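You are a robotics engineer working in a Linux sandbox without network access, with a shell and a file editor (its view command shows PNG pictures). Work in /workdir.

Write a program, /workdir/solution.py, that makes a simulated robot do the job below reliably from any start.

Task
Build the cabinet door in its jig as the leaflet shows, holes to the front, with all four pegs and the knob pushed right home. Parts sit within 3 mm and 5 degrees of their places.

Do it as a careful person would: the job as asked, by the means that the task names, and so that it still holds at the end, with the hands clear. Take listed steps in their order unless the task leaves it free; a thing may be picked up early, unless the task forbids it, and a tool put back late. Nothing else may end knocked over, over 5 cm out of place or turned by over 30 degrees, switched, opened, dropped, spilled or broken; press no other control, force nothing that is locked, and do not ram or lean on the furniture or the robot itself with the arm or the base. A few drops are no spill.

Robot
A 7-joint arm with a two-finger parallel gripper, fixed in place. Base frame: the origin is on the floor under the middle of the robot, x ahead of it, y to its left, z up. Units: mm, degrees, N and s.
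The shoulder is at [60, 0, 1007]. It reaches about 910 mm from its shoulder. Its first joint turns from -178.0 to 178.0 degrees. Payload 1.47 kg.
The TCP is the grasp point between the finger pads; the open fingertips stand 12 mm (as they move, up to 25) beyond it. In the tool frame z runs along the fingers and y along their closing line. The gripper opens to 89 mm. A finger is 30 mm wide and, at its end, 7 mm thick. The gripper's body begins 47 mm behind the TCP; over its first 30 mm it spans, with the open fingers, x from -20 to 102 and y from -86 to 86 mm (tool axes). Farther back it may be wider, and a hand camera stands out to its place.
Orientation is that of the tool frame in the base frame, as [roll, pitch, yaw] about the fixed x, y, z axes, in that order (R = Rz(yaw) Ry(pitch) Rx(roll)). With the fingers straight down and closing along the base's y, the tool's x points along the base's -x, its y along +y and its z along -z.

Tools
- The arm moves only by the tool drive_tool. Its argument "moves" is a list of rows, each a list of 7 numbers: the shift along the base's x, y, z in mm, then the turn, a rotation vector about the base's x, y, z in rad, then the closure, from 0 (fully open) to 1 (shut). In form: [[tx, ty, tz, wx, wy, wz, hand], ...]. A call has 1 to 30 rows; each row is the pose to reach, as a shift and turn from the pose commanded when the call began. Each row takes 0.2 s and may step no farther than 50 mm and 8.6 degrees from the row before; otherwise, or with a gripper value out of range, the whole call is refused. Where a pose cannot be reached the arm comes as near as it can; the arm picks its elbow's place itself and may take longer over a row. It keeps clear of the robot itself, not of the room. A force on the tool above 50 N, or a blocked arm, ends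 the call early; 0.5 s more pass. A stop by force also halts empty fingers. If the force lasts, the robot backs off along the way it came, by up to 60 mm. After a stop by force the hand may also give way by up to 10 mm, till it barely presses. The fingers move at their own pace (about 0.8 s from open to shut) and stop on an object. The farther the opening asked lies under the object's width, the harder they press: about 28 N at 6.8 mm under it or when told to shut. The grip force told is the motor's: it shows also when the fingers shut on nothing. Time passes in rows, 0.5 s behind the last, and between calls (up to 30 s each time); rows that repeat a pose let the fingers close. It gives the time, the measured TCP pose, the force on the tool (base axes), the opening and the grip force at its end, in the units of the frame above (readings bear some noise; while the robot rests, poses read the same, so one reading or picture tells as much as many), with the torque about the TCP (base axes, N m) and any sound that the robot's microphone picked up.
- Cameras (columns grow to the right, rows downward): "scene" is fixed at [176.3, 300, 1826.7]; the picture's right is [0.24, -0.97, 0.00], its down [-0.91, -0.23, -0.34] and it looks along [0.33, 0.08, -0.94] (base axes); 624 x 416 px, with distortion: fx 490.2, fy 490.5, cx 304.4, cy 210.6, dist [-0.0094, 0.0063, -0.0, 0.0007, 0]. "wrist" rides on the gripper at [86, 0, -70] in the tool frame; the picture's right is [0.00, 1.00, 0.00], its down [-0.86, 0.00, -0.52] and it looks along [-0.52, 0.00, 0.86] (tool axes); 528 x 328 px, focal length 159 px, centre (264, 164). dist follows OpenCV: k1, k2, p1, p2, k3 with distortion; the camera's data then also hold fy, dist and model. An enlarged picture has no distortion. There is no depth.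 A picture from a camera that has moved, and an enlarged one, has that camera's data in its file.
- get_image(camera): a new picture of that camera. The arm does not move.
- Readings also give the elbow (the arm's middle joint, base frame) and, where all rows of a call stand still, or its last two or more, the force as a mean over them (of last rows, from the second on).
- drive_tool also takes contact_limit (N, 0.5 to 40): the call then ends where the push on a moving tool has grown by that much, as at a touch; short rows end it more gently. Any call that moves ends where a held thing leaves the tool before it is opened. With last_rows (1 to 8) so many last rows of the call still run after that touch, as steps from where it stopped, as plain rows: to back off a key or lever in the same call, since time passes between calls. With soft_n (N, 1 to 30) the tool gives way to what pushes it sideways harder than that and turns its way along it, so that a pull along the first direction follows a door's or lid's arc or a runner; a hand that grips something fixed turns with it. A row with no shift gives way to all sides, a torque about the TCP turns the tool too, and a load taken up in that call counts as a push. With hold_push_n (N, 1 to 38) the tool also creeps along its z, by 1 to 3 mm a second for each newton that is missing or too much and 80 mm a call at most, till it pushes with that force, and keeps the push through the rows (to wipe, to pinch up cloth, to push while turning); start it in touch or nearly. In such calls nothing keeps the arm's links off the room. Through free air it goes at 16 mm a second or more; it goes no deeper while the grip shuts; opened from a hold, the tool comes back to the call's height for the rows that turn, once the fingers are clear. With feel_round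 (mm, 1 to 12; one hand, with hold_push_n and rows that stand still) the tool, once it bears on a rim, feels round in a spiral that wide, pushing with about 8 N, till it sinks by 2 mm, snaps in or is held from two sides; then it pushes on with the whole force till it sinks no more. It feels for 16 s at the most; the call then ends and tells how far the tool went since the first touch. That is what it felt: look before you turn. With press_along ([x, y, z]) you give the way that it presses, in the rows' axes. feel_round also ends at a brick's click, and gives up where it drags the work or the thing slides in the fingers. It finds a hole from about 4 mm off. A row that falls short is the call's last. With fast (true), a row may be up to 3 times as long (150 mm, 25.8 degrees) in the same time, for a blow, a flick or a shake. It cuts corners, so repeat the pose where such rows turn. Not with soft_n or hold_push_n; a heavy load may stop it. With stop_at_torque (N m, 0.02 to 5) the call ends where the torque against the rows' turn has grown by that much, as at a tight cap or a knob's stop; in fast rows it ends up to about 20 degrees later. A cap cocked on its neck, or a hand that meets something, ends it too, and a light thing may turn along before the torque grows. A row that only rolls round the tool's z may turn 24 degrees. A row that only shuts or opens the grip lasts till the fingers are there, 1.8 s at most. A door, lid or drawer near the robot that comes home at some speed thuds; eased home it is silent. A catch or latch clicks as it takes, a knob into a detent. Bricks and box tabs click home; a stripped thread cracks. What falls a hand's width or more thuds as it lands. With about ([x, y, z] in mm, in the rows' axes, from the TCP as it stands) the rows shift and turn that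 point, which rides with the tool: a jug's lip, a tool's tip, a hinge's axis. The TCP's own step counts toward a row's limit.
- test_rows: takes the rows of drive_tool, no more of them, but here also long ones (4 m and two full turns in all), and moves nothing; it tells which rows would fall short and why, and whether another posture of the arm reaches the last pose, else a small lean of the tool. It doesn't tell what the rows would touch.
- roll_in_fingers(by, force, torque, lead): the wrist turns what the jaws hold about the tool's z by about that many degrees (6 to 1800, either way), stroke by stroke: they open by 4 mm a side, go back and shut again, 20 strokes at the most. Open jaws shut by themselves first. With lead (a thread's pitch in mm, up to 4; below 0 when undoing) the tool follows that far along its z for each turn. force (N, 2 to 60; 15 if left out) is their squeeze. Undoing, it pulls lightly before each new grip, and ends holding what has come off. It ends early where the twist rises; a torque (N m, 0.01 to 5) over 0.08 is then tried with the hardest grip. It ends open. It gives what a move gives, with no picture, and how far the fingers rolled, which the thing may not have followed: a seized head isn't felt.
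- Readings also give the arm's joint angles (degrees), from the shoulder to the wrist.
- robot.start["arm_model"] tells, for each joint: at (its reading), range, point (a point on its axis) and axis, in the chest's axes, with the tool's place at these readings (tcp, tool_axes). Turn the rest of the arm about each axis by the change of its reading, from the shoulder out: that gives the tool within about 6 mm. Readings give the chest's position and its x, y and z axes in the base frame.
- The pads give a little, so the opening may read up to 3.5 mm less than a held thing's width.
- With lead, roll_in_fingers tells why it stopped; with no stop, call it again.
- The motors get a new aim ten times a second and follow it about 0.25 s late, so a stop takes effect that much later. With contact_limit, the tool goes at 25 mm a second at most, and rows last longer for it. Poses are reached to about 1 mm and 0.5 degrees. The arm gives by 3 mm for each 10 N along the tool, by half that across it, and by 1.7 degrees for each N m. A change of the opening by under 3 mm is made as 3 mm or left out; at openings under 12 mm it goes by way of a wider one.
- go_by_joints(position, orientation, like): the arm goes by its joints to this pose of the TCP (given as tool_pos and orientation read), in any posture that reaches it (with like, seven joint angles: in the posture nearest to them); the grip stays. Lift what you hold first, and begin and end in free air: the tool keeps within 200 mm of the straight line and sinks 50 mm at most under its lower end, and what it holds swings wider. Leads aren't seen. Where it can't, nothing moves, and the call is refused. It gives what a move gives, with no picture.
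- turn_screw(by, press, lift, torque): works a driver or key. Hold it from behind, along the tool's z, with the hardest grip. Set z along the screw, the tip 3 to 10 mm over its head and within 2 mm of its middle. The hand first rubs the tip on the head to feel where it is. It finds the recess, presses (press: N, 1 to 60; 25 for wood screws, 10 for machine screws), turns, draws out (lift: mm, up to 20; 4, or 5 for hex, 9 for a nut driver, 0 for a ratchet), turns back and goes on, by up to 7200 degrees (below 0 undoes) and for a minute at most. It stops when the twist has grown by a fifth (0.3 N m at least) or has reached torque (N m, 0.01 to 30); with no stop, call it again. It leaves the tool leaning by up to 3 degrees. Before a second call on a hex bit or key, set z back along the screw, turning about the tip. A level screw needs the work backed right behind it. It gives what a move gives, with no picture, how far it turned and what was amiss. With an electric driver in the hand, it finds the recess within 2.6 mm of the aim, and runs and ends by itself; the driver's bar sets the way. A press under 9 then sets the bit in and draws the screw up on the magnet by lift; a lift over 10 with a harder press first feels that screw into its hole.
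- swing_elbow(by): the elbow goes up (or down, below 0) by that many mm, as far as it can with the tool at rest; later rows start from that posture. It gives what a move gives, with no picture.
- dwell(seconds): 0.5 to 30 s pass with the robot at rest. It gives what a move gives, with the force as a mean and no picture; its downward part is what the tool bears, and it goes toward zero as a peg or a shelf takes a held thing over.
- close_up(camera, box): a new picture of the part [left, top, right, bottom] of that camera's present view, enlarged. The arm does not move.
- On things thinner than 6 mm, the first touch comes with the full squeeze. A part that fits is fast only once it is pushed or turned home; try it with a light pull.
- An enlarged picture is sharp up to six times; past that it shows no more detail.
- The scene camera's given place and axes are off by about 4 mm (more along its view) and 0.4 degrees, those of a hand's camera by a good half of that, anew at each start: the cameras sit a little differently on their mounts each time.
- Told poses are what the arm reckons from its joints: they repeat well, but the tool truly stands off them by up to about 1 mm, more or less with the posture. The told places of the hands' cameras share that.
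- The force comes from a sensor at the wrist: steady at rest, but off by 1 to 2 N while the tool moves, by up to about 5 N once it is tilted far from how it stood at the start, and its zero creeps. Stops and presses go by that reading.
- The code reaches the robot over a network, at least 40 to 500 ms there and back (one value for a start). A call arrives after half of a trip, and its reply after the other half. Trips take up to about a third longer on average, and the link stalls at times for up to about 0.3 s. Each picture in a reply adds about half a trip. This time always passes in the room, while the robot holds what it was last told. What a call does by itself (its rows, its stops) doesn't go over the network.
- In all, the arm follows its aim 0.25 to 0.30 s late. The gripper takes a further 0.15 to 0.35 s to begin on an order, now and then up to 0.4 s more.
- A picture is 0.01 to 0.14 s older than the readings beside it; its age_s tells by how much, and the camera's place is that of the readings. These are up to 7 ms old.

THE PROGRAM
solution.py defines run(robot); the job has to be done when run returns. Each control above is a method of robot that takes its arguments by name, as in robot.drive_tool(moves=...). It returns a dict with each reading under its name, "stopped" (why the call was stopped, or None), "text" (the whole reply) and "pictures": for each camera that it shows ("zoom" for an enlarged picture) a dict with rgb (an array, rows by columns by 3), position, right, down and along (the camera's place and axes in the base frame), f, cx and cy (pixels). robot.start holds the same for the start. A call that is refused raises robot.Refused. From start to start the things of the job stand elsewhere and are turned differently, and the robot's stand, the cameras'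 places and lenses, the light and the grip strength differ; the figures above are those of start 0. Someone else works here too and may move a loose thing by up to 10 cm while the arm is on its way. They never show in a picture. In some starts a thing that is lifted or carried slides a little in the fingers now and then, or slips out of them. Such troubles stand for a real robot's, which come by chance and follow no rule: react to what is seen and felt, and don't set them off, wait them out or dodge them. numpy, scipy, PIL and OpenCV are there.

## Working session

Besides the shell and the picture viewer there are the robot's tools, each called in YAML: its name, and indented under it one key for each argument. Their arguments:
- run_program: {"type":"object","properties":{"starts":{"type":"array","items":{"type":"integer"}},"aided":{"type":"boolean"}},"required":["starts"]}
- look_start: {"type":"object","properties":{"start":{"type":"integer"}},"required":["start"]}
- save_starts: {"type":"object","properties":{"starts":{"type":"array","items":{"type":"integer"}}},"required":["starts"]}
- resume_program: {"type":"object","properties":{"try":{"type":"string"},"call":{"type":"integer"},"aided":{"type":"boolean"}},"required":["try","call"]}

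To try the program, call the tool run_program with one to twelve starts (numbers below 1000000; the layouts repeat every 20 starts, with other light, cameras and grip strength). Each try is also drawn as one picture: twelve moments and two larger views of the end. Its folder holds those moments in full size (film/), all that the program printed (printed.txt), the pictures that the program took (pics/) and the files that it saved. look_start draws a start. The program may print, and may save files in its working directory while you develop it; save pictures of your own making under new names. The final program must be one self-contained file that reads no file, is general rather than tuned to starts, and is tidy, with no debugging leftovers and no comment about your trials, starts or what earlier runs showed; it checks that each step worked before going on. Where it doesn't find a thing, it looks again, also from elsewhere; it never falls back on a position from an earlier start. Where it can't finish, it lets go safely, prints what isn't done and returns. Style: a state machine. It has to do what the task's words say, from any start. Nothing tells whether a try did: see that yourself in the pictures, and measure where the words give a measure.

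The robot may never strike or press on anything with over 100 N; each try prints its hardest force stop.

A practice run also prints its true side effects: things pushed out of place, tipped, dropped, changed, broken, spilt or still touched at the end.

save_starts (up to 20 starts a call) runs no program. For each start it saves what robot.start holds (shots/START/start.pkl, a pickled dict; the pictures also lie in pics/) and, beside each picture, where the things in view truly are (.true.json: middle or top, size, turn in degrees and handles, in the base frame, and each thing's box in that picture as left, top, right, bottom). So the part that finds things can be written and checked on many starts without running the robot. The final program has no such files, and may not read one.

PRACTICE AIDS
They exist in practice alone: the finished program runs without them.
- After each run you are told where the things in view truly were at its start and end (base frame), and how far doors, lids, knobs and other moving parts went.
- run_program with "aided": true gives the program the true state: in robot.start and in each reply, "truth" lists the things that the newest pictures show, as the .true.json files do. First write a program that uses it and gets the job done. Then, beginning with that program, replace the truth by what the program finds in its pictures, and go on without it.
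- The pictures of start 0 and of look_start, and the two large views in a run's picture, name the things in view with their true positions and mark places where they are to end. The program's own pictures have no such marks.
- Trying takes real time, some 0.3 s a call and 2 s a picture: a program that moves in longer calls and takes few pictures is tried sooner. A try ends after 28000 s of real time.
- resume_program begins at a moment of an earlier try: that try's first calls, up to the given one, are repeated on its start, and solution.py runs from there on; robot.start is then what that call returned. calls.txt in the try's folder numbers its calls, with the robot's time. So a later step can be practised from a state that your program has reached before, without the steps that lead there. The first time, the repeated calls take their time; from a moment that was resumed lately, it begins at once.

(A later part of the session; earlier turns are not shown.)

```bash
cd /workdir && cat src/50_arm.py src/40_kin.py src/37_leaflet.py src/35_hand.py
```

```text
# ---------------------------------------------------------------------------
# Moving and looking
# ---------------------------------------------------------------------------

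class Trouble(Exception):
    """A step did not work."""


class Limbs:
    """The arm in a posture, as a string of balls."""

    RADIUS = 62.0

    def __init__(self, kinematics, joints):
        self.tool, points, axes = kinematics.forward(joints)
        forearm = points[4] - np.array([[300, 0], [170, 0], [70, 55], [0, 55]]) @ axes[4:6]
        knees = [points[1], points[3], *forearm, apply(self.tool, [0, 0, -270])]
        self.centres = np.vstack([np.linspace(a, b, 4, endpoint=False) for a, b in zip(knees[1:], knees)])

    def clearance(self, things, enough):
        return min(thing.shape.distance(apply(inv(thing.pose), self.centres), enough + self.RADIUS)
                   for thing in things) - self.RADIUS


class Arm:
    """The robot's moves. `aim` is the pose commanded, `pose` the pose measured."""

    ROOM = 14.0         # the clearance kept on long ways
    STIFFNESS = 2.0     # N a mm, about
    CLUTTER = patch(shift(z=BENCH_TOP + 45), span(4000), span(4000))       # what may lie about unknown
    # Postures on the way: how much of the first joint's and of the others' turns is done, and how far it is raised.
    DETOURS = [None, (0.5, 0.5, 12), (0, 1, 0), (1, 0, 0), (0, 0.5, 20), (1, 0.5, 20)]

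    def __init__(self, robot):
        self.robot, self.kinematics = robot, Kinematics(robot.start)
        self.held = None        # the thing in the fingers
        self.in_hand = None     # its pose in tool axes
        self.snapped = False    # a snap has been heard
        self._note(robot.start)
        self.aim, self.closure = self.pose, 0.0
        self.readings = 1       # on how many readings the aim rests

    @property
    def grip(self):
        return Grip(inv(self.in_hand), self.gap)

    def call(self, control, **arguments):
        try:
            return getattr(self.robot, control)(**arguments)
        except self.robot.Refused as refusal:
            raise Trouble(f'{control} was refused: {refusal}') from None

    def _note(self, reply):
        self.pose = shift(*reply['tool_pos'])
        self.pose[:3, :3] = Rotation.from_euler('xyz', reply['orientation'], degrees=True).as_matrix()
        self.joints, self.force = np.array(reply['joint angles']), np.array(reply['ft_force'])
        self.gap = reply['finger_gap']
        if self.held:
            self.held.pose = self.pose @ self.in_hand

    def _arrive(self, reply, goal):
        """Take in a move's reply; tell whether the move ran to its end."""
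        self._note(reply)
        self.snapped |= 'snap' in reply['text']
        touched = 'as much as was asked' in (reply['stopped'] or '')
        if touched:
            way = six_of(inv(self.aim) @ goal)
            share = six_of(inv(self.aim) @ self.pose)[:3] @ way[:3] / max(way[:3] @ way[:3], 1.0)
            self.aim, self.readings = self.aim @ nudge(share * way), 0
        elif reply['stopped'] or 'out of reach' in reply['text']:
            self.aim, self.readings = self.pose, 0
            raise Trouble(reply['stopped'] or 'a pose is out of reach')
        else:
            self.aim = goal
        return not touched

    def rest(self):
        """Take the aim, which shifts when the hand gives way to a touch, from how the tool stands in free air."""
        self.readings = min(self.readings + 1, 6)
        self.aim = self.aim @ nudge(six_of(inv(self.aim) @ self.pose) / self.readings)

    def follow(self, poses, limit=None):
        """Go through poses, one a row; False if a touch of `limit` N ended the move."""
        options = {'contact_limit': float(limit)} if limit else {}
        for some in np.array_split(poses, 1 + len(poses) // 25):
            rows = [[*(pose - self.aim)[:3, 3].tolist(), *np.radians(six_of(pose @ inv(self.aim))[3:]).tolist(),
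                     self.closure] for pose in some]
            if not self._arrive(self.call('drive_tool', moves=rows, **options), some[-1]):
                return False
        return True

    def drive(self, goal, pace=25.0, limit=None):
        """Go straight to a pose at `pace` mm a row."""
        distance, angle = apart(self.aim, goal)
        shares = np.linspace(0, 1, 2 + int(max(distance / pace, angle / 6)))[1:]
        return self.follow([self.aim @ nudge(share * six_of(inv(self.aim) @ goal)) for share in shares], limit)

    def shove(self, way, force, far, idle):
        """Push on by up to `far` mm till a force is felt, keeping to the line while the arm bends; then ease off.

        `idle` is the force read in free air. Tells whether the force was reached."""
        start, attitude, pushed = self.pose[:3, 3], turned_like(self.aim), False
        for _ in range(int(far / 2 + force)):
            gone, felt = self.pose[:3, 3] - start, self.force - idle
            pushed = -felt @ way >= force
            if pushed or gone @ way > far:
                break
            aside = np.cross(way, np.cross(0.8 * (felt / self.STIFFNESS - gone), way)).clip(-1.5, 1.5)
            ahead = np.clip((force + felt @ way) / self.STIFFNESS, 1.5, 3)
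            self.drive(shift(*(aside + ahead * way)) @ self.aim)
        self.drive(shift(*self.pose[:3, 3]) @ attitude, 5)
        return pushed

    def swing(self, first, last):
        """Go from one stop (pose, joints) to the next on the way that even turns of the joints give."""
        misses = [six_of(inv(self.kinematics.forward(joints)[0]) @ pose) for pose, joints in (first, last)]

        def pose_at(share):
            joints = first[1] + share * (last[1] - first[1])
            return self.kinematics.forward(joints)[0] @ nudge(misses[0] + share * (misses[1] - misses[0]))

        shares = np.linspace(0, 1, 25)
        rows = np.cumsum([0] + [max(np.divide(apart(pose_at(a), pose_at(b)), [40, 7]))
                                for a, b in zip(shares, shares[1:])])
        self.follow([pose_at(np.interp(row, rows, shares)) for row in np.linspace(0, rows[-1], 2 + int(rows[-1]))[1:]])

    def set_gap(self, gap):
        closure = float(np.clip(1 - gap / FULL_GAP, 0, 1))
        if closure != self.closure:
            self.closure = closure
            self.drive(self.aim)

    def clearance(self, pose, things, enough):
        """The clearance of the hand and of what it holds at a pose, up to `enough`."""
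        enough = hand_at(pose, self.gap).clearance(things, enough)
        return Thing(self.held.shape, pose @ self.in_hand).clearance(things, enough) if self.held else enough

    def _roomy(self, pose, things):
        """Whether the hand is well clear at a pose, and what it holds would be clear after sliding down."""
        return (self.clearance(pose, [self.CLUTTER, *things], self.ROOM) >= self.ROOM
                and not (self.held and self.clearance(shift(z=-25) @ pose, things, 0) < 0))

    def _exits(self, pose, joints, things):
        """The roomy stops (pose, joints) at a pose, straight above it, and above it toward the robot."""
        stops, least = [(pose, joints)], self.clearance(pose, things, 0.5) - 0.5
        for way in (Z, Z - 0.6 * unit(pose[:3, 3] * [1, 1, 0])):
            raised = joints
            for rise in (25, 50, 85, 125, 170, 220, 280):
                above = shift(*(rise * way)) @ pose
                raised = self.kinematics.solve(above, raised, relax=False)
                if raised is None or self.clearance(above, things, 0) < least:
                    break
                stops.append((above, raised))
            else:
                break
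        return [stop for stop in stops if self._roomy(stop[0], things)]

    def _swings_freely(self, first, last, things):
        count = 3 + int(np.abs((last - first) * [3, 3, 2, 2, 1.5, 1.5, 1]).max() / 6)
        path = (Limbs(self.kinematics, joints) for joints in np.linspace(first, last, count))
        return all(self._roomy(limbs.tool, things) and limbs.clearance(things, self.ROOM) > self.ROOM - 0.1
                   for limbs in path)

    def _route(self, goal, things):
        """The stops of a free way to a pose: over the present one, perhaps a detour, and over the goal."""
        ups = self._exits(self.aim, self.joints, things)
        postures = sorted(self.kinematics.postures(goal),
                          key=lambda entry: entry[0] + 0.015 * np.abs(entry[1] - self.joints).max())
        for _, posture in postures:
            downs = self._exits(goal, posture, things)
            pairs = sorted(itertools.product(ups, downs), key=lambda pair: pair[0][0][2, 3] + pair[1][0][2, 3])
            for detour, (up, down) in itertools.product(self.DETOURS, pairs):
                stops = [up, down]
                if detour:
                    slewed, bent, raised = detour
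                    between = up[1] + np.r_[slewed, [bent] * 6] * (down[1] - up[1]) - raised * np.eye(7)[1]
                    stops.insert(1, (self.kinematics.forward(between)[0], between))
                if all(self._swings_freely(a[1], b[1], things) for a, b in zip(stops, stops[1:])):
                    return stops
        raise Trouble('there is no free way' if postures else 'a pose is out of reach')

    def travel(self, goal, things):
        """Go to a pose through free air: up, across and down, as low as things allow."""
        self.rest()
        stops = self._route(goal, things)
        if apart(self.aim, stops[0][0])[0] > 1:
            self.drive(stops[0][0])
        for first, last in zip(stops, stops[1:]):
            self.swing(first, last)
        planned, present = (self.kinematics.forward(joints)[1][3] for joints in (stops[-1][1], self.joints))
        if np.linalg.norm(planned - present) > 50 and present[2] < planned[2]:
            self._arrive(self.call('swing_elbow', by=float(planned[2] - present[2] + 10)), self.aim)
        self.rest()
        if apart(self.aim, goal)[0] > 2:
            self.drive(goal, 15)
            self.rest()


class Eyes:
    def __init__(self, robot, arm):
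        self.arm = arm
        self.mounts = {'wrist': Mount(sees_arm=False), 'scene': Mount(sees_arm=True)}
        self.whole = {name: View(robot.start['pictures'][name], mount) for name, mount in self.mounts.items()}
        self.on_hand = inv(arm.pose) @ self.whole['wrist'].told

    def look(self, camera, points, border=8.0):
        """An enlarged picture of these points and `border` mm round them."""
        arm, whole = self.arm, self.whole[camera]
        if camera == 'wrist':
            whole.told = arm.pose @ self.on_hand
        pixels, depth = whole.project(np.asarray(points, float))
        room = border * whole.focal[0] / np.maximum(depth[:, None], 50)
        low = (pixels - room).min(axis=0).clip(0, whole.size)
        high = (pixels + room).max(axis=0).clip(0, whole.size)
        half = whole.size / 2 * np.clip(((high - low) / whole.size).max(), 1 / 6, 0.99)
        middle = np.clip((low + high) / 2, half, whole.size - half)
        frame_box = np.r_[middle - half, middle + half].round().astype(int).tolist()
        picture = arm.call('close_up', camera=camera, box=frame_box)['pictures']['zoom']
        return View(picture, self.mounts[camera], hand_at(arm.pose, arm.gap))


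# ---------------------------------------------------------------------------
# The arm's kinematics
# ---------------------------------------------------------------------------

class Kinematics:
    EASE = np.array([0.1, 0.1, 0.4, 0.1, 0.45, 0.1, 0.05])    # dislike of each joint's departure
    EASY = np.array([0.0, 20.0, 0.0, 100.0, 0.0, 50.0, 0.0])
    MARGINS = np.array([22, 22, 22, 12, 22, 22, 9])           # how far each joint should stay from its ends
    MAST = np.array([-90.0, 165.0])                           # the pole on the robot's stand
    STRAIGHT = 33.0                                           # the elbow's reading near full stretch
    NEAREST = 170.0                                           # how near the wrist may come to the first axis

    def __init__(self, start):
        model = start['arm_model']
        chest = frame(*start['chest axes'], start['chest position'])
        self.at = np.array(model['at'])
        self.low, self.high = np.array(model['range']).T
        self.low[3] = self.STRAIGHT
        self.points = apply(chest, model['point'])
        self.axes = unit(np.array(model['axis'])) @ chest[:3, :3].T
        self.tool = chest @ frame(*model['tool_axes'], model['tcp'])
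        self.wrist = apply(inv(self.tool), self.points[4])
        self.stretch = np.linalg.norm(self.forward(self.low)[1][4] - self.points[1])

    def forward(self, joints):
        """The tool's pose, and a point and the axis of each joint."""
        pose, points, axes = np.eye(4), [], []
        for point, axis, angle in zip(self.points, self.axes, joints - self.at):
            points.append(apply(pose, point))
            axes.append(pose[:3, :3] @ axis)
            step = turn(axis, angle)
            step[:3, 3] = point - step[:3, :3] @ point
            pose = pose @ step
        return pose @ self.tool, np.array(points), np.array(axes)

    def strain(self, joints, relax=True):
        """Residuals that grow in awkward postures and near the joints' ends, and their slopes."""
        margins = self.MARGINS if relax else 5
        over = joints - np.clip(joints, self.low + margins, self.high - margins)
        residuals = np.r_[relax * self.EASE * (joints - self.EASY), 3 * over]
        return residuals, np.vstack([np.diag(relax * self.EASE), np.diag(3.0 * (over != 0))])

    def solve(self, goal, joints, relax=True):
        """A posture for a pose: the easiest found from these joints, or else the nearest; or None."""
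        joints = np.array(joints, float)
        for _ in range(40):
            pose, points, axes = self.forward(joints)
            miss = np.r_[goal[:3, 3] - pose[:3, 3], 5 * six_of(goal @ inv(pose))[3:]]
            slopes = np.vstack([np.radians(np.cross(axes, pose[:3, 3] - points)).T, 5 * axes.T])
            residuals, eases = self.strain(joints, relax)
            normal = 30 * slopes.T @ slopes + eases.T @ eases + 0.5 * np.eye(7)
            step = np.linalg.solve(normal, 30 * slopes.T @ miss - eases.T @ residuals)
            size = np.abs(step).max()
            joints += step * min(1.0, 25 / max(size, 1e-9))
            if size < 0.2:
                break
        room = np.minimum(joints - self.low, self.high - joints).min()
        cramped = (np.linalg.norm((points[4] - points[0])[:2]) < self.NEAREST
                   or relax and np.linalg.norm(points[3, :2] - self.MAST) < 135)
        return joints if room > 3 and np.linalg.norm(miss) < 3 and not cramped else None

    def slack(self, goal):
        """How much farther than a pose the arm would reach at full stretch."""
        x, y, z = apply(inv(goal), self.points[1])
        return self.stretch - np.hypot(np.hypot(x, y) - np.hypot(*self.wrist[:2]), z - self.wrist[2])

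    def postures(self, goal):
        """(cost, joints) of the postures that reach a pose, the easiest first."""
        if self.slack(goal) < 0:
            return []
        bearing = heading(apply(goal, [0, 0, -200]) - self.points[0])
        found = []
        for roll in (-120, 120):
            joints = self.solve(goal, [bearing, 20, 0, 100, 0, 50, roll])
            if joints is not None and all(np.abs(joints - other).max() > 10 for _, other in found):
                found.append((np.linalg.norm(self.strain(joints)[0]), joints))
        return sorted(found, key=lambda entry: entry[0])


# ---------------------------------------------------------------------------
# The parts' kinds, and the leaflet's steps
# ---------------------------------------------------------------------------

@dataclass(eq=False)
class Grip:
    pose: np.ndarray        # the tool's pose on the part
    width: float
    cost: float = 0.0


@dataclass(eq=False)
class Kind:
    shape: Shape
    symmetries: list        # turns that leave it as it is
    rests: list             # turns in which it lies still
    grips: list             # grips in which it can be fitted
    handles: list           # grips in which it can only be moved
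    perches: list           # groups of turns in which to set it down for a new grip, the best first
    head: Grip              # where the shut fingers press it home
    mouth: float            # how far from its seat it has to enter an opening
    plug: bool = False      # it is a tight fit and goes in from the front, not from above


@dataclass(eq=False)
class Step:
    name: str
    kind: Kind
    seat: np.ndarray        # the part's pose on the jig
    part: Thing = None      # the part that sits there


def grip_at(point, attitude, width, depth, aside=0.0, cost=0.0):
    """The grip that has a point `depth` behind the fingertips and `aside` from their middle."""
    return Grip(shift(*point) @ attitude @ shift(-aside, 0, depth - fingertip(width)), width, cost)


def fan(axes, width, points, tilts=range(0, 360, 18), cost=0.0):
    """Grips that close along the x of `axes`, from several directions, with more or less of the pads."""
    pads = [(12, 0), (7, 0), (2.5, 0)] + [(depth, aside * side) for side in SIDES for depth, aside in
                                         ((1.5, 3), (7, 7), (4, 7), (7, 12), (3, 12), (1.5, 14))]
    attitudes = [axes @ downward(yaw, tilt) for yaw in (0, 180) for tilt in tilts]
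    return [grip_at(point, attitude, width, depth, aside, cost + 10 * rank + 60 / min(depth, 16 - abs(aside)))
            for rank, point in enumerate(points) for attitude in attitudes for depth, aside in pads]


def turns(axis, count):
    return [turn(axis, 360 * k / count) for k in range(count)]


def yawed(attitudes, count=2):
    return [yaw @ attitude for attitude in attitudes for yaw in turns(Z, count)]


UPRIGHT = np.eye(4)
HALF_TURNS = [UPRIGHT, turn(Z, 180), turn(X, 180), turn(Y, 180)]
ALONG_X, ALONG_Y, ALONG_Z = UPRIGHT, turn(Z, 90), turn(Y, 90)
SLANTS = np.array([18, 36, 54])     # tilts that lower the camera
KNOB_LEAN = 17.6        # how far the stem of a lying knob points down


def top_grips(top, places, depths):
    return [grip_at([x, 0, top], downward(yaw), 19, depth, cost=abs(x) / 3 + 200 / depth - 200 / depths[0])
            for depth in depths for yaw in (-90, 90) for x in places]


def stiles(shape, mouth):
    along = [[x, 0, 0] for x in (0, 35, -35, 65, -65)]
    handles = (fan(ALONG_Y, 19, along) + fan(ALONG_Y, 19, [[0, 0, z] for z in (12, -12, 20.5, -20.5)])
               + fan(ALONG_Z, 45, along))
    perches = [yawed([UPRIGHT]), yawed([turn(Y, 90), turn(Y, -90)], 4), yawed(turns(X, 4)[1:])]
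    return Kind(shape, [UPRIGHT], turns(X, 4), top_grips(22.5, (0, 18, -18), (38, 22, 11)), handles, perches,
                grip_at([0, 0, 22.5], downward(), 0, 0), mouth)


def rails(shape, symmetries):
    grips = top_grips(55, [0], (32, 22, 11))
    for tilts, cost in ((SLANTS, 10), (-SLANTS, 22)):
        grips += fan(ALONG_Y, 19, [[0, 0, 40]], tilts, cost) + fan(ALONG_X, 45, [[0, 0, 35], [0, 0, 10]], tilts, cost)
    points = [[0, 0, 0], [0, 0, 35]]
    rests = [turn(X, 90), turn(Y, 90), turn(Y, -90)]
    perches = [yawed([turn(Z, 90) @ rests[0], *rests[1:]])]
    return Kind(shape, symmetries, rests, grips, fan(ALONG_X, 45, points) + fan(ALONG_Y, 19, points), perches,
                grip_at([0, 0, 83], downward(), 0, 0), 28)


def panels():
    grips = [grip_at([x, 0, z], downward(yaw, tilt), 6, 12, cost=(x ** 2 + (z - 28) ** 2) / 40 + abs(tilt) / 5)
             for x in (0, 11, -11, 28, -28) for z in (18, 28, 38, 50) for tilt in range(-40, 41, 8) for yaw in (-90, 90)]
    handles = grips + fan(ALONG_Y, 6, [[0, 0, 48], [34, 0, 48], [34, 0, 25]], cost=20)
    return Kind(PANEL, HALF_TURNS, [turn(X, 90)], grips, handles, [],
                grip_at([0, 0, 62.5], downward(), 0, 0), 146)


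def pegs():
    symmetries = [end @ roll for end in turns(Z, 2) for roll in turns(Y, 4)]
    grips = [grip_at([0, -1, z], downward(0, 25), 8, 0, -15, 3 * (z + 2)) for z in np.arange(-2, 3.6, 0.5)]
    handles = fan(ALONG_X, 8, [[0, 0, 0], [0, 9, 0]]) + fan(ALONG_Y, 34, [[0, 0, 0]], (-18, 0, 18), 30)
    return Kind(PEG, symmetries, [UPRIGHT], grips, handles, [],
                grip_at([0, -17, 0], downward(0, 30), 0, 0, -15), 15, plug=True)


def knobs():
    grips = [grip_at([0, -12, 0], downward(0, tilt), 28, 8, aside, tilt / 3 - 2 * aside)
             for aside in (-2, -9, -12) for tilt in (KNOB_LEAN, 30, 45)]
    return Kind(KNOB, turns(Y, 24), [turn(X, -KNOB_LEAN), turn(X, 90)], grips, fan(ALONG_X, 28, [[0, -12, 0]]),
                [yawed([turn(X, -KNOB_LEAN), turn(X, 9)], 4)], grip_at([0, -20.5, 0], downward(0, 30), 0, 0, -15),
                12, plug=True)


def leaflet():
    """The steps, in their order."""
    end_rail, panel, peg = rails(END_RAIL, turns(X, 2)), panels(), pegs()
    return [Step('hinge stile', stiles(HINGE_STILE, 40), shift(0, 0, 62.5)),
            Step('left rail', end_rail, shift(-RAIL_X, 0, 140)),
            Step('middle rail', rails(MIDDLE_RAIL, HALF_TURNS), shift(0, 0, 140)),
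            Step('right rail', end_rail, shift(RAIL_X, 0, 140) @ turn(Z, 180)),
            Step('left panel', panel, shift(-PANEL_X, 0, 139.5)),
            Step('right panel', panel, shift(PANEL_X, 0, 139.5)),
            Step('knob stile', stiles(KNOB_STILE, 28), shift(0, 0, 217.5)),
            Step('lower left peg', peg, shift(-RAIL_X, -11.5, 70)),
            Step('lower right peg', peg, shift(RAIL_X, -11.5, 70)),
            Step('upper left peg', peg, shift(-RAIL_X, -11.5, 210)),
            Step('upper right peg', peg, shift(RAIL_X, -11.5, 210)),
            Step('knob', knobs(), shift(70, -18, 222))]


# ---------------------------------------------------------------------------
# The hand, in tool axes
# ---------------------------------------------------------------------------

FULL_GAP = 88.8


def fingertip(gap):
    """How far the fingertips stand beyond the TCP: they swing on 55 mm links."""
    return np.sqrt(55 ** 2 - (gap / 2 - 8.9) ** 2) - 30.04


@functools.lru_cache(maxsize=None)
def hand_shape(gap):
    tip, pad = fingertip(gap), gap / 2
    solids = [Solid(np.vstack([box_corners(span(42), span(106), [-45]),
                               box_corners(span(70), span(110), [-125])])),
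              Solid(np.vstack([ring(44, z, 8)[:, [0, 2, 1]] for z in (-125, -300)])),
              Solid(np.vstack([box_corners([70, 111], span(38), [-60, -100]),
                               box_corners([36], span(20), [-125])])),
              box([-57, -30], span(36), [-116, -78])]
    for side in SIDES:
        solids += [box(span(31), [side * pad, side * (pad + 7)], [tip - 46, tip]),
                   box(span(18), [side * (pad + 7), side * (pad + 13)], [tip - 46, tip - 8]),
                   Solid(np.vstack([box_corners(span(30), [side * (pad + 4), side * (pad + 18)], [tip - 40]),
                                    box_corners(span(30), [side * 14, side * (0.6 * pad + 58)], [-62, -95])]))]
    return Shape(solids)


def hand_at(pose, gap):
    return Thing(hand_shape(round(gap)), pose)


def downward(yaw=0.0, tilt=0.0):
    """The hand pointing down with its camera toward -y, then tilted to point toward +y, then yawed."""
    return turn(Z, yaw) @ turn(X, tilt) @ frame(-Y, -X, -Z, [0, 0, 0])
```

```bash
cd /workdir && cat src/10_geom.py src/20_solids.py src/25_kit.py
```

```text
import contextlib
import copy
import functools
import itertools
from dataclasses import dataclass, replace

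import cv2
import numpy as np
from scipy import linalg, ndimage
from scipy.spatial import ConvexHull
from scipy.spatial.transform import Rotation


# ---------------------------------------------------------------------------
# Poses: 4 x 4 matrices, in mm; angles in degrees
# ---------------------------------------------------------------------------

X, Y, Z = np.eye(3)


def shift(x=0.0, y=0.0, z=0.0):
    pose = np.eye(4)
    pose[:3, 3] = x, y, z
    return pose


def turn(axis, degrees):
    return nudge([0, 0, 0, *(np.asarray(axis) * degrees)])


def nudge(six):
    """The pose of a shift (first three) and a rotation vector (last three)."""
    pose = shift(*six[:3])
    pose[:3, :3] = cv2.Rodrigues(np.radians(np.array(six[3:], float)))[0]
    return pose


def six_of(pose):
    return np.r_[pose[:3, 3], Rotation.from_matrix(pose[:3, :3]).as_rotvec(degrees=True)]


def inv(pose):
    back = np.eye(4)
    back[:3, :3] = pose[:3, :3].T
    back[:3, 3] = -pose[:3, :3].T @ pose[:3, 3]
    return back


def turned_like(pose):
    return shift(*-pose[:3, 3]) @ pose


def apply(pose, points):
    return np.asarray(points) @ pose[:3, :3].T + pose[:3, 3]


def frame(x, y, z, origin):
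    pose = shift(*origin)
    pose[:3, :3] = Rotation.from_matrix(np.column_stack([x, y, z])).as_matrix()
    return pose


def unit(vector):
    return vector / np.maximum(np.linalg.norm(vector, axis=-1, keepdims=True), 1e-9)


def heading(vector):
    return np.degrees(np.arctan2(vector[1], vector[0]))


def apart(a, b):
    """How far two poses are from each other, in mm and in degrees."""
    six = six_of(inv(a) @ b)
    return np.linalg.norm(six[:3]), np.linalg.norm(six[3:])


# ---------------------------------------------------------------------------
# Shapes: convex solids, and the edges that a camera sees of them
# ---------------------------------------------------------------------------

class Solid:
    """The convex hull of some corners."""

    def __init__(self, corners):
        hull = ConvexHull(corners)
        self.planes = np.unique(hull.equations.round(5), axis=0)
        edges, sides = [], []
        for face, others in enumerate(hull.neighbors):
            for k, other in enumerate(others):
                normals = hull.equations[[face, other], :3]
                if face < other and normals[0] @ normals[1] < 0.9999:
                    edges.append(hull.points[np.delete(hull.simplices[face], k)])
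                    sides.append(normals)
        self.edges, self.sides = np.array(edges), np.array(sides)

    def distance(self, points):
        """About how far points lie outside; below zero inside."""
        return (points @ self.planes[:, :3].T + self.planes[:, 3]).max(axis=-1)

    def entry(self, eye, points):
        """The share of the way from an eye to each point that lies before the solid; 1 if it is not in the way."""
        at_eye = self.planes[:, :3] @ eye + self.planes[:, 3] + 0.08
        at_end = points @ self.planes[:, :3].T + self.planes[:, 3] + 0.08
        crossing = at_eye / (at_eye - at_end + 1e-12)
        enter = np.where(at_eye > 0, np.where(at_end > 0, 2.0, crossing), 0.0).max(axis=1)
        leave = np.where((at_eye <= 0) & (at_end > 0), crossing, 1.0).min(axis=1)
        return np.where((enter > 0) & (enter < leave), enter, 1.0)


def box_corners(x, y, z):
    return np.array(list(itertools.product(x, y, z)), float)


def box(x, y, z):
    return Solid(box_corners(x, y, z))


def span(size, middle=0.0):
    return np.array([middle - size / 2, middle + size / 2])


def bevelled(x, y, z, inset, rise):
    """A box that is bevelled round its face at z[1]."""
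    narrower = np.array([inset, -inset])
    brim = z[1] - np.sign(z[1] - z[0]) * rise
    return Solid(np.vstack([box_corners(x, y, [z[0], brim]),
                            box_corners(x + narrower, y + narrower, [z[1]])]))


def loop(points):
    return np.stack([points, np.roll(points, -1, axis=0)], axis=1)


def rectangle(x, y, z):
    return loop(box_corners(x, y, z)[[0, 1, 3, 2]])


def ring(radius, y, count=24):
    angles = np.arange(count) * 2 * np.pi / count
    return np.column_stack([radius * np.cos(angles), np.full(count, y), radius * np.sin(angles)])


def spread_along(edges, counts):
    """So many points on each edge, and the edge's direction at each."""
    edge = np.repeat(np.arange(len(edges)), counts)
    share = (np.arange(len(edge)) - (np.cumsum(counts) - counts)[edge] + 0.5) / counts[edge]
    runs = edges[edge, 1] - edges[edge, 0]
    return edges[edge, 0] + share[:, None] * runs, unit(runs)


class Shape:
    """Solids, lines on their faces such as the rims of holes, and pockets in which other things may sit."""

    def __init__(self, solids, lines=(), wood=None, pockets=()):
        self.solids, self.lines, self.wood, self.pockets = solids, lines, wood, pockets
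        self.edges = np.concatenate([solid.edges for solid in solids] + list(lines))
        self.sides = np.concatenate([solid.sides for solid in solids] + [0 * line for line in lines])
        self.crease = np.sum(self.sides[:, 0] * self.sides[:, 1], axis=1) < 0.94
        self.lengths = np.linalg.norm(self.edges[:, 1] - self.edges[:, 0], axis=1)
        self.corners = np.unique(self.edges.reshape(-1, 3), axis=0)
        self.low, self.high = self.corners.min(axis=0), self.corners.max(axis=0)
        self.radius = np.linalg.norm(self.corners, axis=1).max()
        self.levers = np.radians(np.linalg.norm((self.high - self.low) * (1 - np.eye(3)), axis=1) / 2)  # mm a degree
        counts = (self.lengths / max(4, self.radius / 50)).astype(int)
        self.skin = np.vstack([self.corners, spread_along(self.edges, counts)[0],
                               *(solid.edges.mean(axis=(0, 1)) for solid in solids if not pockets)])

    def marks(self, spacing, eye):
        """Points on the edges that face an eye, and the edges' directions there."""
        facing = np.einsum('esk,ek->es', self.sides, eye - self.edges[:, 0]) >= 0
        shown = np.where(self.crease, facing.any(axis=1), facing[:, 0] != facing[:, 1])
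        counts = np.maximum(1, np.round((self.lengths[shown] / spacing) ** 0.8))
        return spread_along(self.edges[shown], counts.astype(int))

    def distance(self, points, enough):
        """About how far the nearest of some points lies outside, up to `enough`."""
        near = points[np.all((points > self.low - enough) & (points < self.high + enough), axis=1)]
        if not len(near):
            return enough
        distances = np.min([solid.distance(near) for solid in self.solids], axis=0)
        for pocket in self.pockets:
            distances = np.maximum(distances, -pocket.distance(near).clip(0))
        return min(enough, distances.min())


class Thing:
    """A shape at a pose."""

    def __init__(self, shape, pose):
        self.shape, self.pose = shape, pose

    @property
    def place(self):
        return self.pose[:3, 3]

    @property
    def corners(self):
        return apply(self.pose, self.shape.corners)

    def entry(self, eye, points):
        back = inv(self.pose)
        eye, points = apply(back, eye), apply(back, points)
        near = np.linalg.norm(np.cross(unit(points - eye), eye), axis=1) < self.shape.radius + 5
        shares = np.ones(len(points))
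        if near.any():
            shares[near] = np.min([solid.entry(eye, points[near]) for solid in self.shape.solids], axis=0)
        return shares

    def clearance(self, others, enough):
        """About how far the nearest of other things is, up to `enough`; below zero if they overlap."""
        for other in others:
            distance = np.linalg.norm(other.place - self.place)
            if enough > -3 and distance < self.shape.radius + other.shape.radius + enough:
                relative = inv(self.pose) @ other.pose
                enough = self.shape.distance(apply(relative, other.shape.skin), enough)
                enough = other.shape.distance(apply(inv(relative), self.shape.skin), enough)
        return enough


def joined(things, pose):
    """Several things as one, with its origin at a pose."""
    members = [(inv(pose) @ thing.pose, thing.shape) for thing in things]
    solids = [Solid(apply(at, solid.edges.reshape(-1, 3))) for at, shape in members for solid in shape.solids]
    return Thing(Shape(solids, [apply(at, line) for at, shape in members for line in shape.lines]), pose)


# ---------------------------------------------------------------------------
# The kit. Each part has the axes of the finished door: x to the right,
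# y from the front to the back, z up. Fixtures have their origin on the bench.
# ---------------------------------------------------------------------------

BENCH_TOP = 740.0
RAIL_X = 127.5          # end rails and peg holes, from the middle of a stile
PANEL_X = RAIL_X / 2
HOLE_Z = 7.5            # peg holes, from the middle of a stile toward its groove
KNOB_HOLE = np.array([70.0, 0.0, 4.5])
FACE = -9.5             # the door's front
DOOR_GIVE = 0.09        # how far the door leans back under a push, for each mm over the lower pegs
SIDES = (-1, 1)

# Kinds of wood: the ranges of their warmth and redness over those of the grey bench.
PLYWOOD = np.array([[24, 80], [-3, 20]])
PALE_WOOD = np.array([[14, 40], [2, 9.5]])
PANEL_WOOD = np.array([[21, 48], [5, 12]])
DARK_WOOD = np.array([[21, 75], [9, 24]])


def jig_shape():
    solids = [box(span(330), [-40, 45], [0, 40])]
    for side in SIDES:
        solids += [bevelled(span(40, 60 * side), span(18, -19), [40, 64], 2, 3),
                   bevelled(span(40, 60 * side), span(30, 25), [40, 80], 2, 3),
                   bevelled(span(14, 158 * side), span(40), [40, 56], 2, 3)]
    return Shape(solids, wood=PLYWOOD)


def stile_shape(groove_side, more_lines=()):
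    holes = [rectangle(span(8.7, RAIL_X * side), [FACE], span(8.7, HOLE_Z * groove_side)) for side in SIDES]
    groove = rectangle(span(283), span(7), [22.5 * groove_side])
    return Shape([box(span(300), span(19), span(45))], [groove, *holes, *more_lines], PALE_WOOD,
                 [box(span(283), span(7), span(40, 12 * groove_side))])


def rail_shape(groove_sides, holed):
    tenons = [bevelled(span(27), span(6), [55 * end, 83 * end], 1.5, 3) for end in SIDES]
    lines = []
    for side in groove_sides:
        lines.append(rectangle([22.5 * side], span(7), span(110))[::2])
        lines += [rectangle([22.5 * side, 14.5 * side], span(7), [55 * end])[1:] for end in SIDES]
    if holed:
        lines += [rectangle(span(9.3), [3 * side], span(9.3, 70 * end)) for side in SIDES for end in SIDES]
    return Shape([box(span(45), span(19), span(110)), *tenons], lines, PALE_WOOD)


def turned(*profile):
    return Solid(np.vstack([ring(radius, y) for radius, y in profile]))


JIG = jig_shape()
RAIL_RACK = Shape([box(span(80), span(220), [0, 34])], [], PLYWOOD,
                  [box(span(29), span(8, y), [5, 40]) for y in (-80, 0, 80)])
PANEL_RACK = Shape([box(span(120), span(120), [0, 26])], [], PLYWOOD,
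                   [box(span(99), span(8, y), [5, 40]) for y in (-35, 35)])
TRAY = Shape([box(span(210), span(40), [0, 8]), box([-105, 45], span(16), [8, 22]), box([60, 105], span(40), [8, 24])],
             [loop(ring(5, 24, 12)[:, [0, 2, 1]] + 82.5 * X)], PLYWOOD, [box(span(10, 82.5), span(10), [10, 30])])
HINGE_STILE = stile_shape(1)
KNOB_STILE = stile_shape(-1, [loop(ring(4.6, FACE, 12) + KNOB_HOLE)])
END_RAIL = rail_shape([1], holed=True)
MIDDLE_RAIL = rail_shape(SIDES, holed=False)
PANEL = Shape([Solid(np.vstack([box_corners(span(96.4), span(6), span(119)),
                                box_corners(span(93.4), span(3), span(125))]))], wood=PANEL_WOOD)
PEG = Shape([Solid(np.vstack([box_corners(span(8), span(30), span(8)),
                              box_corners(span(5.3), span(34), span(5.3))]))], wood=DARK_WOOD)
KNOB = Shape([turned((8.2, -20.5), (14, -16.5), (14, -7.5), (7.3, -3.5)), turned((7.3, -3.5), (7.3, 4.5)),
              turned((7.3, 4.5), (9, 8.5)), turned((4.25, 8.5), (4.25, 19.3), (3.2, 20.5))],
             wood=DARK_WOOD)

# The holes and grooves that tell a part's sides apart: (middle, outward direction, direction across).
HOLLOWS = {
    HINGE_STILE: [([x, FACE, HOLE_Z], -Y, X) for x in (-RAIL_X, RAIL_X)]
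    + [([x, 0, 22.5], Z, Y) for x in (-RAIL_X, 0, RAIL_X)],
    KNOB_STILE: [([x, FACE, -HOLE_Z], -Y, X) for x in (-RAIL_X, RAIL_X)] + [(KNOB_HOLE + FACE * Y, -Y, X)]
    + [([x, 0, -22.5], -Z, Y) for x in (-RAIL_X, 0, RAIL_X)],
    END_RAIL: [([22.5, 0, z], X, Y) for z in (-30, 0, 30)]}
```

```bash
cd /workdir && cat src/30_fit.py src/32_spot.py
```

```text
# ---------------------------------------------------------------------------
# Measuring: fitting shapes to the edges in pictures
# ---------------------------------------------------------------------------

def doubt(mm, degrees, pivot=np.eye(4)):
    """The doubt about a pose: standard deviations along and about the axes of a pivot on it."""
    axes, lever = pivot[:3, :3], np.cross(pivot[:3, 3], pivot[:3, :3].T).T
    return np.block([[axes * mm, np.radians(lever * degrees)], [0 * axes, axes * degrees]])


class Mount:
    """What is learnt about a camera: how it sits off its told pose, and the tints that it gives to the bench."""

    def __init__(self, sees_arm):
        self.pose, self.grey, self.sees_arm = np.eye(4), np.zeros(3), sees_arm


class View:
    """A picture with its camera, and the hand as it stood then."""

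    def __init__(self, picture, mount, hand=None):
        self.rgb = np.asarray(picture['rgb'])
        self.image = 100 * np.log(cv2.GaussianBlur(self.rgb.astype(np.float32), (0, 0), 0.7) + 25)
        self.told = frame(picture['right'], picture['down'], picture['along'], picture['position'])
        self.mount, self.hand = mount, hand
        self.focal = np.array([picture['f'], picture.get('fy', picture['f'])])
        self.centre = np.array([picture['cx'], picture['cy']])
        self.size = np.array(self.rgb.shape[1::-1])
        slope = np.linalg.norm(np.gradient(cv2.blur(self.image, (1, 7))[::4], axis=1), axis=2)
        self.grain = max(0.4, float(np.median(slope)))

    @property
    def pose(self):
        return self.told @ self.mount.pose

    def tints(self):
        """The warmth, the redness and the brightness of each pixel."""
        smooth = cv2.GaussianBlur(self.rgb.astype(np.float32), (0, 0), 1.2)
        return 100 * np.log(smooth + 5) @ np.float32([[1, 1.2, 0], [0, -2, 0], [-1, 0.8, 1]])

    def veil(self):
        """One where the white arm is in the picture."""
        warmth, _, brightness = np.moveaxis(self.tints - self.mount.grey, 2, 0)
        white = np.uint8((warmth < 14) & (brightness > 22) & self.mount.sees_arm)
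        return cv2.dilate(cv2.erode(white, np.ones((15, 15))), np.ones((21, 21)))

    def learn_grey(self):
        """Take the cooler half of the picture for the bench."""
        tints = self.tints.reshape(-1, 3)
        self.mount.grey = np.median(tints[tints[:, 0] < np.median(tints[:, 0])], axis=0)

    def likeness(self, wood):
        """How much each pixel looks like a kind of wood, from 0 to 1."""
        tints = (self.tints - self.mount.grey)[..., :2]
        beyond = np.abs(tints - tints.clip(*wood.T)) / [6, 2.5]
        return (1 - beyond.max(axis=2)).clip(0, 1).astype(np.float32)

    def project(self, points):
        """Pixels (counted from the picture's corner) and depths of points."""
        local = apply(inv(self.pose), points)
        depth = np.maximum(local[..., 2], 1e-3)
        return local[..., :2] / depth[..., None] * self.focal + self.centre, depth

    def shows(self, points, things, border=6):
        pixels, depth = self.project(points)
        seen = (depth > 15) & np.all((pixels > border) & (pixels < self.size - border), axis=1)
        seen &= self.read(self.veil, pixels) == 0
        for thing in [*things, self.hand]:
            if seen.any():
                seen[seen] = thing.entry(self.pose[:3, 3], points[seen]) == 1
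        return seen

    def read(self, image, pixels):
        """An image's values at these pixels; zero outside it."""
        count = pixels.size // 2
        grid = np.resize((pixels - 0.5).clip(-1e4, 1e4).astype(np.float32), (count // 1000 + 1, 1000, 2))
        values = cv2.remap(image, grid, None, cv2.INTER_LINEAR).reshape(-1, *image.shape[2:])
        return values[:count].reshape(pixels.shape[:-1] + image.shape[2:])


class Trace:
    """The edges that a view shows within `reach` mm across each visible edge of a thing."""

    PEAKS = 6

    def __init__(self, view, thing, things, reach):
        self.view, self.thing = view, thing
        eye = apply(inv(thing.pose), view.pose[:3, 3])
        spacing = np.clip(5 * np.linalg.norm(eye) / view.focal[0], thing.shape.radius / 100, 8)
        marks, ways = thing.shape.marks(spacing, eye)
        seen = view.shows(apply(thing.pose, marks), [thing] + [t for t in things if t is not thing])
        self.marks, ways = marks[seen], ways[seen]
        self.count = len(self.marks)
        if not self.count:
            return
        self.pixels, depth = view.project(apply(thing.pose, self.marks))
        along = unit(view.project(apply(thing.pose, self.marks + 0.1 * ways))[0] - self.pixels)
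        self.across = along[:, ::-1] * [1, -1]
        self.scale = view.focal[0] / depth                   # pixels a mm
        self.blur = np.hypot(0.45, 0.1 * self.scale)         # pixels by which a true edge may be off
        self._find_peaks(along, np.clip(reach * self.scale, 3, 110))

    def _find_peaks(self, along, reach):
        steps = np.arange(-int(reach.max()) - 3, int(reach.max()) + 4)
        lines = self.pixels[:, None] + steps[:, None] * self.across[:, None]
        profile = np.mean([self.view.read(self.view.image, lines + k * along[:, None])
                           for k in (-3, -1.5, 0, 1.5, 3)], axis=0)
        slope = np.linalg.norm(np.gradient(profile, axis=1), axis=2)
        usable = (np.abs(steps) <= reach[:, None]) & np.all((lines > 4) & (lines < self.view.size - 4), axis=2)
        peaks = slope * (slope == ndimage.maximum_filter1d(slope, 5, axis=1)) * usable
        best = np.argsort(-peaks, axis=1)[:, :self.PEAKS]
        rows = np.arange(self.count)[:, None]
        left, top, right = (slope[rows, (best + k).clip(0, len(steps) - 1)] for k in (-1, 0, 1))
        self.offsets = steps[best] + np.clip(0.5 * (right - left) / (2 * top - left - right + 1e-6), -0.5, 0.5)
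        contrast = peaks[rows, best] / self.view.grain
        self.strengths = np.clip(np.log(contrast / 2 + 1e-6) / 2, 0, 1) ** 0.7

    def misses(self):
        """How far each edge found lies from where the present poses put it, in pixels."""
        pixels = self.view.project(apply(self.thing.pose, self.marks))[0]
        return self.offsets - np.sum((pixels - self.pixels) * self.across, axis=1)[:, None]

    def slopes(self, unknown):
        """How the edges move in the picture as a thing or a mount is nudged."""
        relative = inv(self.view.pose) @ self.thing.pose
        local = apply(relative, self.marks)
        pull = np.column_stack([self.across, -np.sum(self.across * local[:, :2], axis=1) / local[:, 2]])
        pull *= self.scale[:, None]
        if unknown is self.view.mount:
            return -np.hstack([pull, np.radians(np.cross(local, pull))])
        pull = pull @ relative[:3, :3]
        return np.hstack([pull, np.radians(np.cross(self.marks, pull))]) * (unknown is self.thing)


class Fit:
    """The edges of some things in some views, as a linear problem in the unknown poses.

    `doubts` gives the doubt about each unknown."""

    def __init__(self, views, traced, things, doubts, reach):
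        self.doubts, self.support, self.share = doubts, 0.0, 0.0
        traces = [Trace(view, thing, things, reach) for view in views for thing in traced]
        traces = [trace for trace in traces if trace.count]
        self.count = sum(trace.count for trace in traces)
        if not self.count:
            return
        self.misses = np.vstack([trace.misses() for trace in traces])
        self.strengths = np.vstack([trace.strengths for trace in traces])
        self.scale = np.concatenate([trace.scale for trace in traces])
        self.blur = np.concatenate([trace.blur for trace in traces])
        self.foremost = np.concatenate([np.full(trace.count, trace.thing is traced[0]) for trace in traces])
        self.slopes = np.vstack([np.hstack([trace.slopes(unknown) @ spread
                                            for unknown, spread in doubts.items()]) for trace in traces])

    def _match(self, guesses, slack):
        """For each guess and mark: the weight and the miss of the edge that suits it best."""
        width = np.hypot(self.blur, slack * self.scale)
        moved = guesses @ self.slopes.T
        weights = self.strengths * np.exp(-0.25 * ((self.misses - moved[..., None]) / width[:, None]) ** 2)
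        return weights.max(axis=2), self.misses[np.arange(self.count), weights.argmax(axis=2)], width

    def settle(self, guesses, slacks, prior):
        """Draw each guess to the edges near it; return the best one."""
        for slack in slacks:
            weights, misses, width = self._match(guesses, slack)
            weighted = (self.slopes * (0.25 * weights / width ** 2)[..., None]).transpose(0, 2, 1)
            normal = weighted @ self.slopes + np.eye(len(prior))
            guesses = np.linalg.solve(normal, weighted @ misses[..., None] + prior[:, None])[..., 0]
        weights = self._match(guesses, 0)[0]
        best = np.argmax(weights.sum(axis=1) - 0.5 * np.sum((guesses - prior) ** 2, axis=1))
        told = self.slopes / self.blur[:, None]
        least = linalg.eigvalsh(told.T * weights[best] @ told + 0.5 * np.eye(len(prior)),
                                told.T @ told + np.eye(len(prior)))[0]
        self.support = (2 * weights[best].mean() + least) / 3
        self.share = weights[best] @ self.foremost / (self.foremost.sum() + 1)
        self.covariance = np.linalg.inv(normal[best])
        return guesses[best]

    def _sift(self, start, strays, slack):
        """Settle a guess and the most promising of some that stray from it."""
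        guesses = np.vstack([start, start + strays])
        scores = np.concatenate([self._match(some, slack)[0].sum(axis=1) for some in np.array_split(guesses, 20)])
        chosen = guesses[np.r_[0, np.argsort(-scores)[:2 + len(strays) // 50]]]
        return self.settle(chosen, slack * np.array([1.5, 1, 1, 0.7, 0.5, 0.35, 0.2, 0.1, 0, 0]), 0 * start)

    def search(self, slack):
        """The best of many guesses: from all over the range of doubt, then from along the first unknown's axes."""
        axes = np.eye(self.slopes.shape[1])
        best = self._sift(0 * axes[0], np.random.default_rng(0).normal(size=(600, len(axes))), slack)
        return self._sift(best, np.kron(np.linspace(-4.5, 4.5, 36)[:, None], axes[:3]), slack / 6)

    def adopt(self, guess):
        for (unknown, spread), six in zip(self.doubts.items(), guess.reshape(-1, 6)):
            unknown.pose = unknown.pose @ nudge(spread @ six)


def measure(views, traced, things, doubts, reach):
    """Move the unknowns till the traced things fit the views; `things` may hide them.

    Returns the last fit, whose `support` is the share of the edges that were found."""
    done = np.zeros(6 * len(doubts))
    for stage, width in enumerate([reach, min(reach, 2.5), 1.0]):
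        fit = Fit(views, traced, things, doubts, width)
        if fit.count < 8:
            break
        if stage == 0:
            guess = fit.search(reach / 8)
        else:
            guess = fit.settle(0 * done[None], width * np.array([0.2, 0.1, 0.05, 0, 0]), -done)
        fit.adopt(guess)
        done += guess
    return fit


# ---------------------------------------------------------------------------
# Searching: where a shape lies, by a swarm of guesses that climb to what the views show
# ---------------------------------------------------------------------------

BEARINGS = 12
LEEWAYS = (4, 2, 1)     # pixels by which an edge may be missed, from the first guesses to the last
CHANCE = np.random.default_rng(0)


def patch(pose, x, y):
    """A level area on which things may lie."""
    return Thing(Shape([box(x, y, [-300, 0])]), pose)


def resting(shape, pose):
    """The pose raised or lowered till the shape lies on the plane z = 0."""
    return shift(z=-apply(pose, shape.corners)[:, 2].min()) @ pose


def nudges(shifts, turns):
    poses = np.tile(np.eye(4), (len(turns), 1, 1))
    poses[:, :3, 3], poses[:, :3, :3] = shifts, Rotation.from_rotvec(turns, degrees=True).as_matrix()
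    return poses


@functools.lru_cache(maxsize=48)
def edge_maps(view, leeway):
    """For each of some bearings: how clear an edge of that bearing runs within `leeway` pixels."""
    slopes = np.stack(np.gradient(view.image, axis=(1, 0)), axis=-1)
    xx, xy, yy = (cv2.GaussianBlur(np.sum(slopes[..., a] * slopes[..., b], axis=2), (0, 0), 0.8)
                  for a, b in ((0, 0), (0, 1), (1, 1)))
    contrast = np.sqrt(np.hypot(xx - yy, 2 * xy)) / view.grain
    clear = np.clip(np.log(contrast / 2.5 + 1e-6) / 1.5, 0, 1) * (contrast >= 1.1 * cv2.blur(contrast, (5, 5)))
    twice = np.arctan2(-2 * xy, yy - xx)
    disc = cv2.getStructuringElement(cv2.MORPH_ELLIPSE, (2 * leeway + 1,) * 2)
    maps = [clear * np.cos(twice - 2 * np.pi * k / BEARINGS).clip(0) ** 4 for k in range(BEARINGS)]
    return np.float16([cv2.GaussianBlur(cv2.dilate(one, disc), (0, 0), 0.9 * leeway) for one in maps])


class Evidence:
    """A view, made ready to be asked about many points at once."""

    def __init__(self, view, wood, things):
        self.view, self.likeness = view, view.likeness(wood)
        cells = np.stack(np.meshgrid(*(np.arange(1.5, size + 2, 3) for size in view.size)), axis=-1)
        rays = np.dstack([(cells - view.centre) / view.focal, np.ones(cells.shape[:2])]).reshape(-1, 3)
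        ends = apply(view.pose, 2000 * rays)
        depths = 2000 * np.min([thing.entry(view.pose[:3, 3], ends) for thing in [*things, view.hand]], axis=0)
        depths = np.kron(depths.reshape(cells.shape[:2]), np.ones((3, 3)))
        self.depths = np.pad(depths[3:view.size[1] - 3, 3:view.size[0] - 3], 3) * (1 - view.veil)

    def locate(self, points):
        """The cells of points (x, y, z first, in the camera's axes), and whether no known thing hides them."""
        depths = np.maximum(points[2], 1)
        cells = tuple((points[k] / depths * self.view.focal[k] + self.view.centre[k])
                      .clip(0, self.view.size[k] - 1).astype(int) for k in (1, 0))
        return cells, depths < self.depths[cells]


class Swarm:
    """Looks for a shape in some views, among known things."""

    def __init__(self, views, shape, things):
        self.views, self.shape, self.things = views, shape, things
        self.evidence = [Evidence(view, shape.wood, things) for view in views]
        odds = np.cumsum(shape.lengths ** 0.6 * np.minimum(1, 8 * shape.lengths / shape.radius) * shape.crease)
        edge = np.searchsorted(odds, np.linspace(0.005, 0.995, 80) * odds[-1])
        self.marks, self.ways = spread_along(shape.edges, np.bincount(edge, minlength=len(odds)))
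        self.sides = shape.sides[edge]
        inner = (self.marks - 2.5 * unit(self.sides.sum(axis=1)))[self.sides.any(axis=(1, 2))]
        self.inner = np.vstack([inner[::2], inner[1::6] / 2])

    def colour(self, poses, points):
        """For each pose: how well the points suit the wood, and the share of them that is in sight."""
        like = seen = 0
        for evidence in self.evidence:
            cells, shown = evidence.locate(self._local(evidence, poses, points, 1))
            like, seen = like + evidence.likeness[cells] * shown, seen + shown
        unseen = 0.02 * len(points) * (len(self.views) - 0.9)
        return np.array([(like.sum(axis=1) / (seen.sum(axis=1) + unseen)) ** 2, np.mean(seen > 0, axis=1)])

    def outline(self, poses, leeway):
        """For each pose: the share of the shape's edges that are found."""
        found = seen = 0
        for evidence in self.evidence:
            eyes = np.einsum('nij,ni->nj', poses[:, :3, :3], evidence.view.pose[:3, 3] - poses[:, :3, 3])
            facing = [eyes @ side.T >= np.sum(side * self.marks, axis=1) for side in self.sides.transpose(1, 0, 2)]
            points, ways = (self._local(evidence, poses, *some) for some in ((self.marks, 1), (self.ways, 0)))
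            cells, shown = evidence.locate(points * (1 - 3 / np.maximum(points[2], 5)))
            shown &= facing[0] | facing[1]
            runs = ways[:2] * points[2] - points[:2] * ways[2]
            bearings = np.round(np.arctan2(runs[1], runs[0]) * BEARINGS / np.pi).astype(int) % BEARINGS
            found += np.sum(edge_maps(evidence.view, leeway)[(bearings, *cells)] * shown, axis=1, dtype=float)
            seen += shown.sum(axis=1)
        return found / (seen + 3 * len(self.evidence))

    @staticmethod
    def _local(evidence, poses, points, weight):
        relative = np.float32(inv(evidence.view.pose) @ poses)[:, :3].transpose(1, 0, 2)
        return relative @ np.float32(np.column_stack([points, np.full(len(points), weight)]).T)

    def rate(self, poses, leeway):
        return self.colour(poses, self.inner).prod(axis=0) * (0.05 * leeway + self.outline(poses, leeway))

    def scatter(self, rests, area, height=0.0):
        """Guesses on an area in these rests; with a height, also guesses above it and in any attitude."""
        count = 30000
        rests = np.array([resting(self.shape, rest) for rest in rests])
        which = CHANCE.integers(len(rests), size=10 * count)
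        places = CHANCE.uniform(area.shape.low, area.shape.high, (len(which), 3))
        places[:, 2] = rests[which, 2, 3] + CHANCE.exponential(height, len(which)) * (CHANCE.random(len(which)) < 0.7)
        places = apply(area.pose, places)
        odds = self.colour(nudges(places, 0 * places), np.zeros((1, 3)))[0] ** 3 + 1e-9
        chosen = CHANCE.choice(len(places), count, p=odds / odds.sum())
        tumbles = CHANCE.normal(size=(count, 3)) * CHANCE.choice([0, 20, 90], (count, 1)) * bool(height)
        yaws = nudges(-rests[which[chosen], :3, 3], np.outer(CHANCE.uniform(0, 360, count), Z))
        return nudges(places[chosen], tumbles) @ yaws @ rests[which[chosen]]

    def _distinct(self, poses, scores, count, distance):
        """The best poses that put the shape's corners so far apart."""
        moments = np.einsum('nij,j,nkj->nik', poses[:, :3, :3], self.shape.high - self.shape.low, poses[:, :3, :3])
        middle = (self.shape.corners.mean(axis=0) + self.inner.mean(axis=0)) / 2
        traits = np.hstack([poses[:, :3, 3] + poses[:, :3, :3] @ middle, moments.reshape(-1, 9) / 3])
        kept, order = [], np.argsort(-scores)
        while len(order) and len(kept) < count:
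            kept.append(order[0])
            order = order[np.linalg.norm(traits[order] - traits[order[0]], axis=1) > distance]
        return poses[kept]

    def climb(self, poses, free, normal=Z):
        """The best poses near these guesses, the best first; unless `free`, they move only in a plane."""
        poses = poses[np.argsort(-self.colour(poses, self.inner).prod(axis=0))[:3000]]
        scores = self.rate(poses, LEEWAYS[0])
        for leeway, count in zip(LEEWAYS, (80, 36, 16)):
            stride = leeway * np.sqrt(self.shape.radius) / 7
            poses = self._distinct(poses, scores, count, 3 + 1.5 * stride)
            for _ in range(14):
                steps = stride * CHANCE.normal(size=(len(poses), 12, 6)) * CHANCE.random((len(poses), 12, 6)) ** 2
                steps[:, 0] = 0
                steps[..., 3:] /= self.shape.levers
                steps = np.einsum('nij,nksj->nksi', poses[:, :3, :3], steps.reshape(len(poses), 12, 2, 3))
                bound = steps[:, 8 * free:]
                bound[:] = bound * [[1], [0]] - bound @ np.outer(normal, normal)
                brood = np.repeat(poses, 12, axis=0)
                moves = nudges(*steps.reshape(-1, 2, 3).transpose(1, 0, 2))
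                brood[:, :3, :3], brood[:, :3, 3] = moves[:, :3, :3] @ brood[:, :3, :3], (brood + moves)[:, :3, 3]
                scores = self.rate(brood, leeway).reshape(-1, 12)
                poses, scores = brood[12 * np.arange(len(poses)) + scores.argmax(axis=1)], scores.max(axis=1)
        return list(self._distinct(poses, scores, 10, 5))

    def examine(self, pose, level):
        """Measure the shape near a pose, at which it may be known to lie level; return (rating, thing)."""
        thing = Thing(self.shape, pose)
        unsure = doubt(2, 2 / self.shape.levers)
        if level:
            unsure = doubt([2.5, 2.5, 0.7], np.array([50, 50, 200]) / self.shape.radius, inv(turned_like(pose)))
        support = measure(self.views, [thing], self.things, {thing: unsure}, 5).support
        overlap = thing.clearance(self.things, 0)
        sunk = min(Thing(self.shape, shift(z=-drop) @ thing.pose).clearance(self.things, 0) for drop in (6, 12))
        borne = overlap > -3 and sunk < overlap - 0.5
        return borne * support * self.colour(thing.pose[None], self.inner)[0, 0], thing
```

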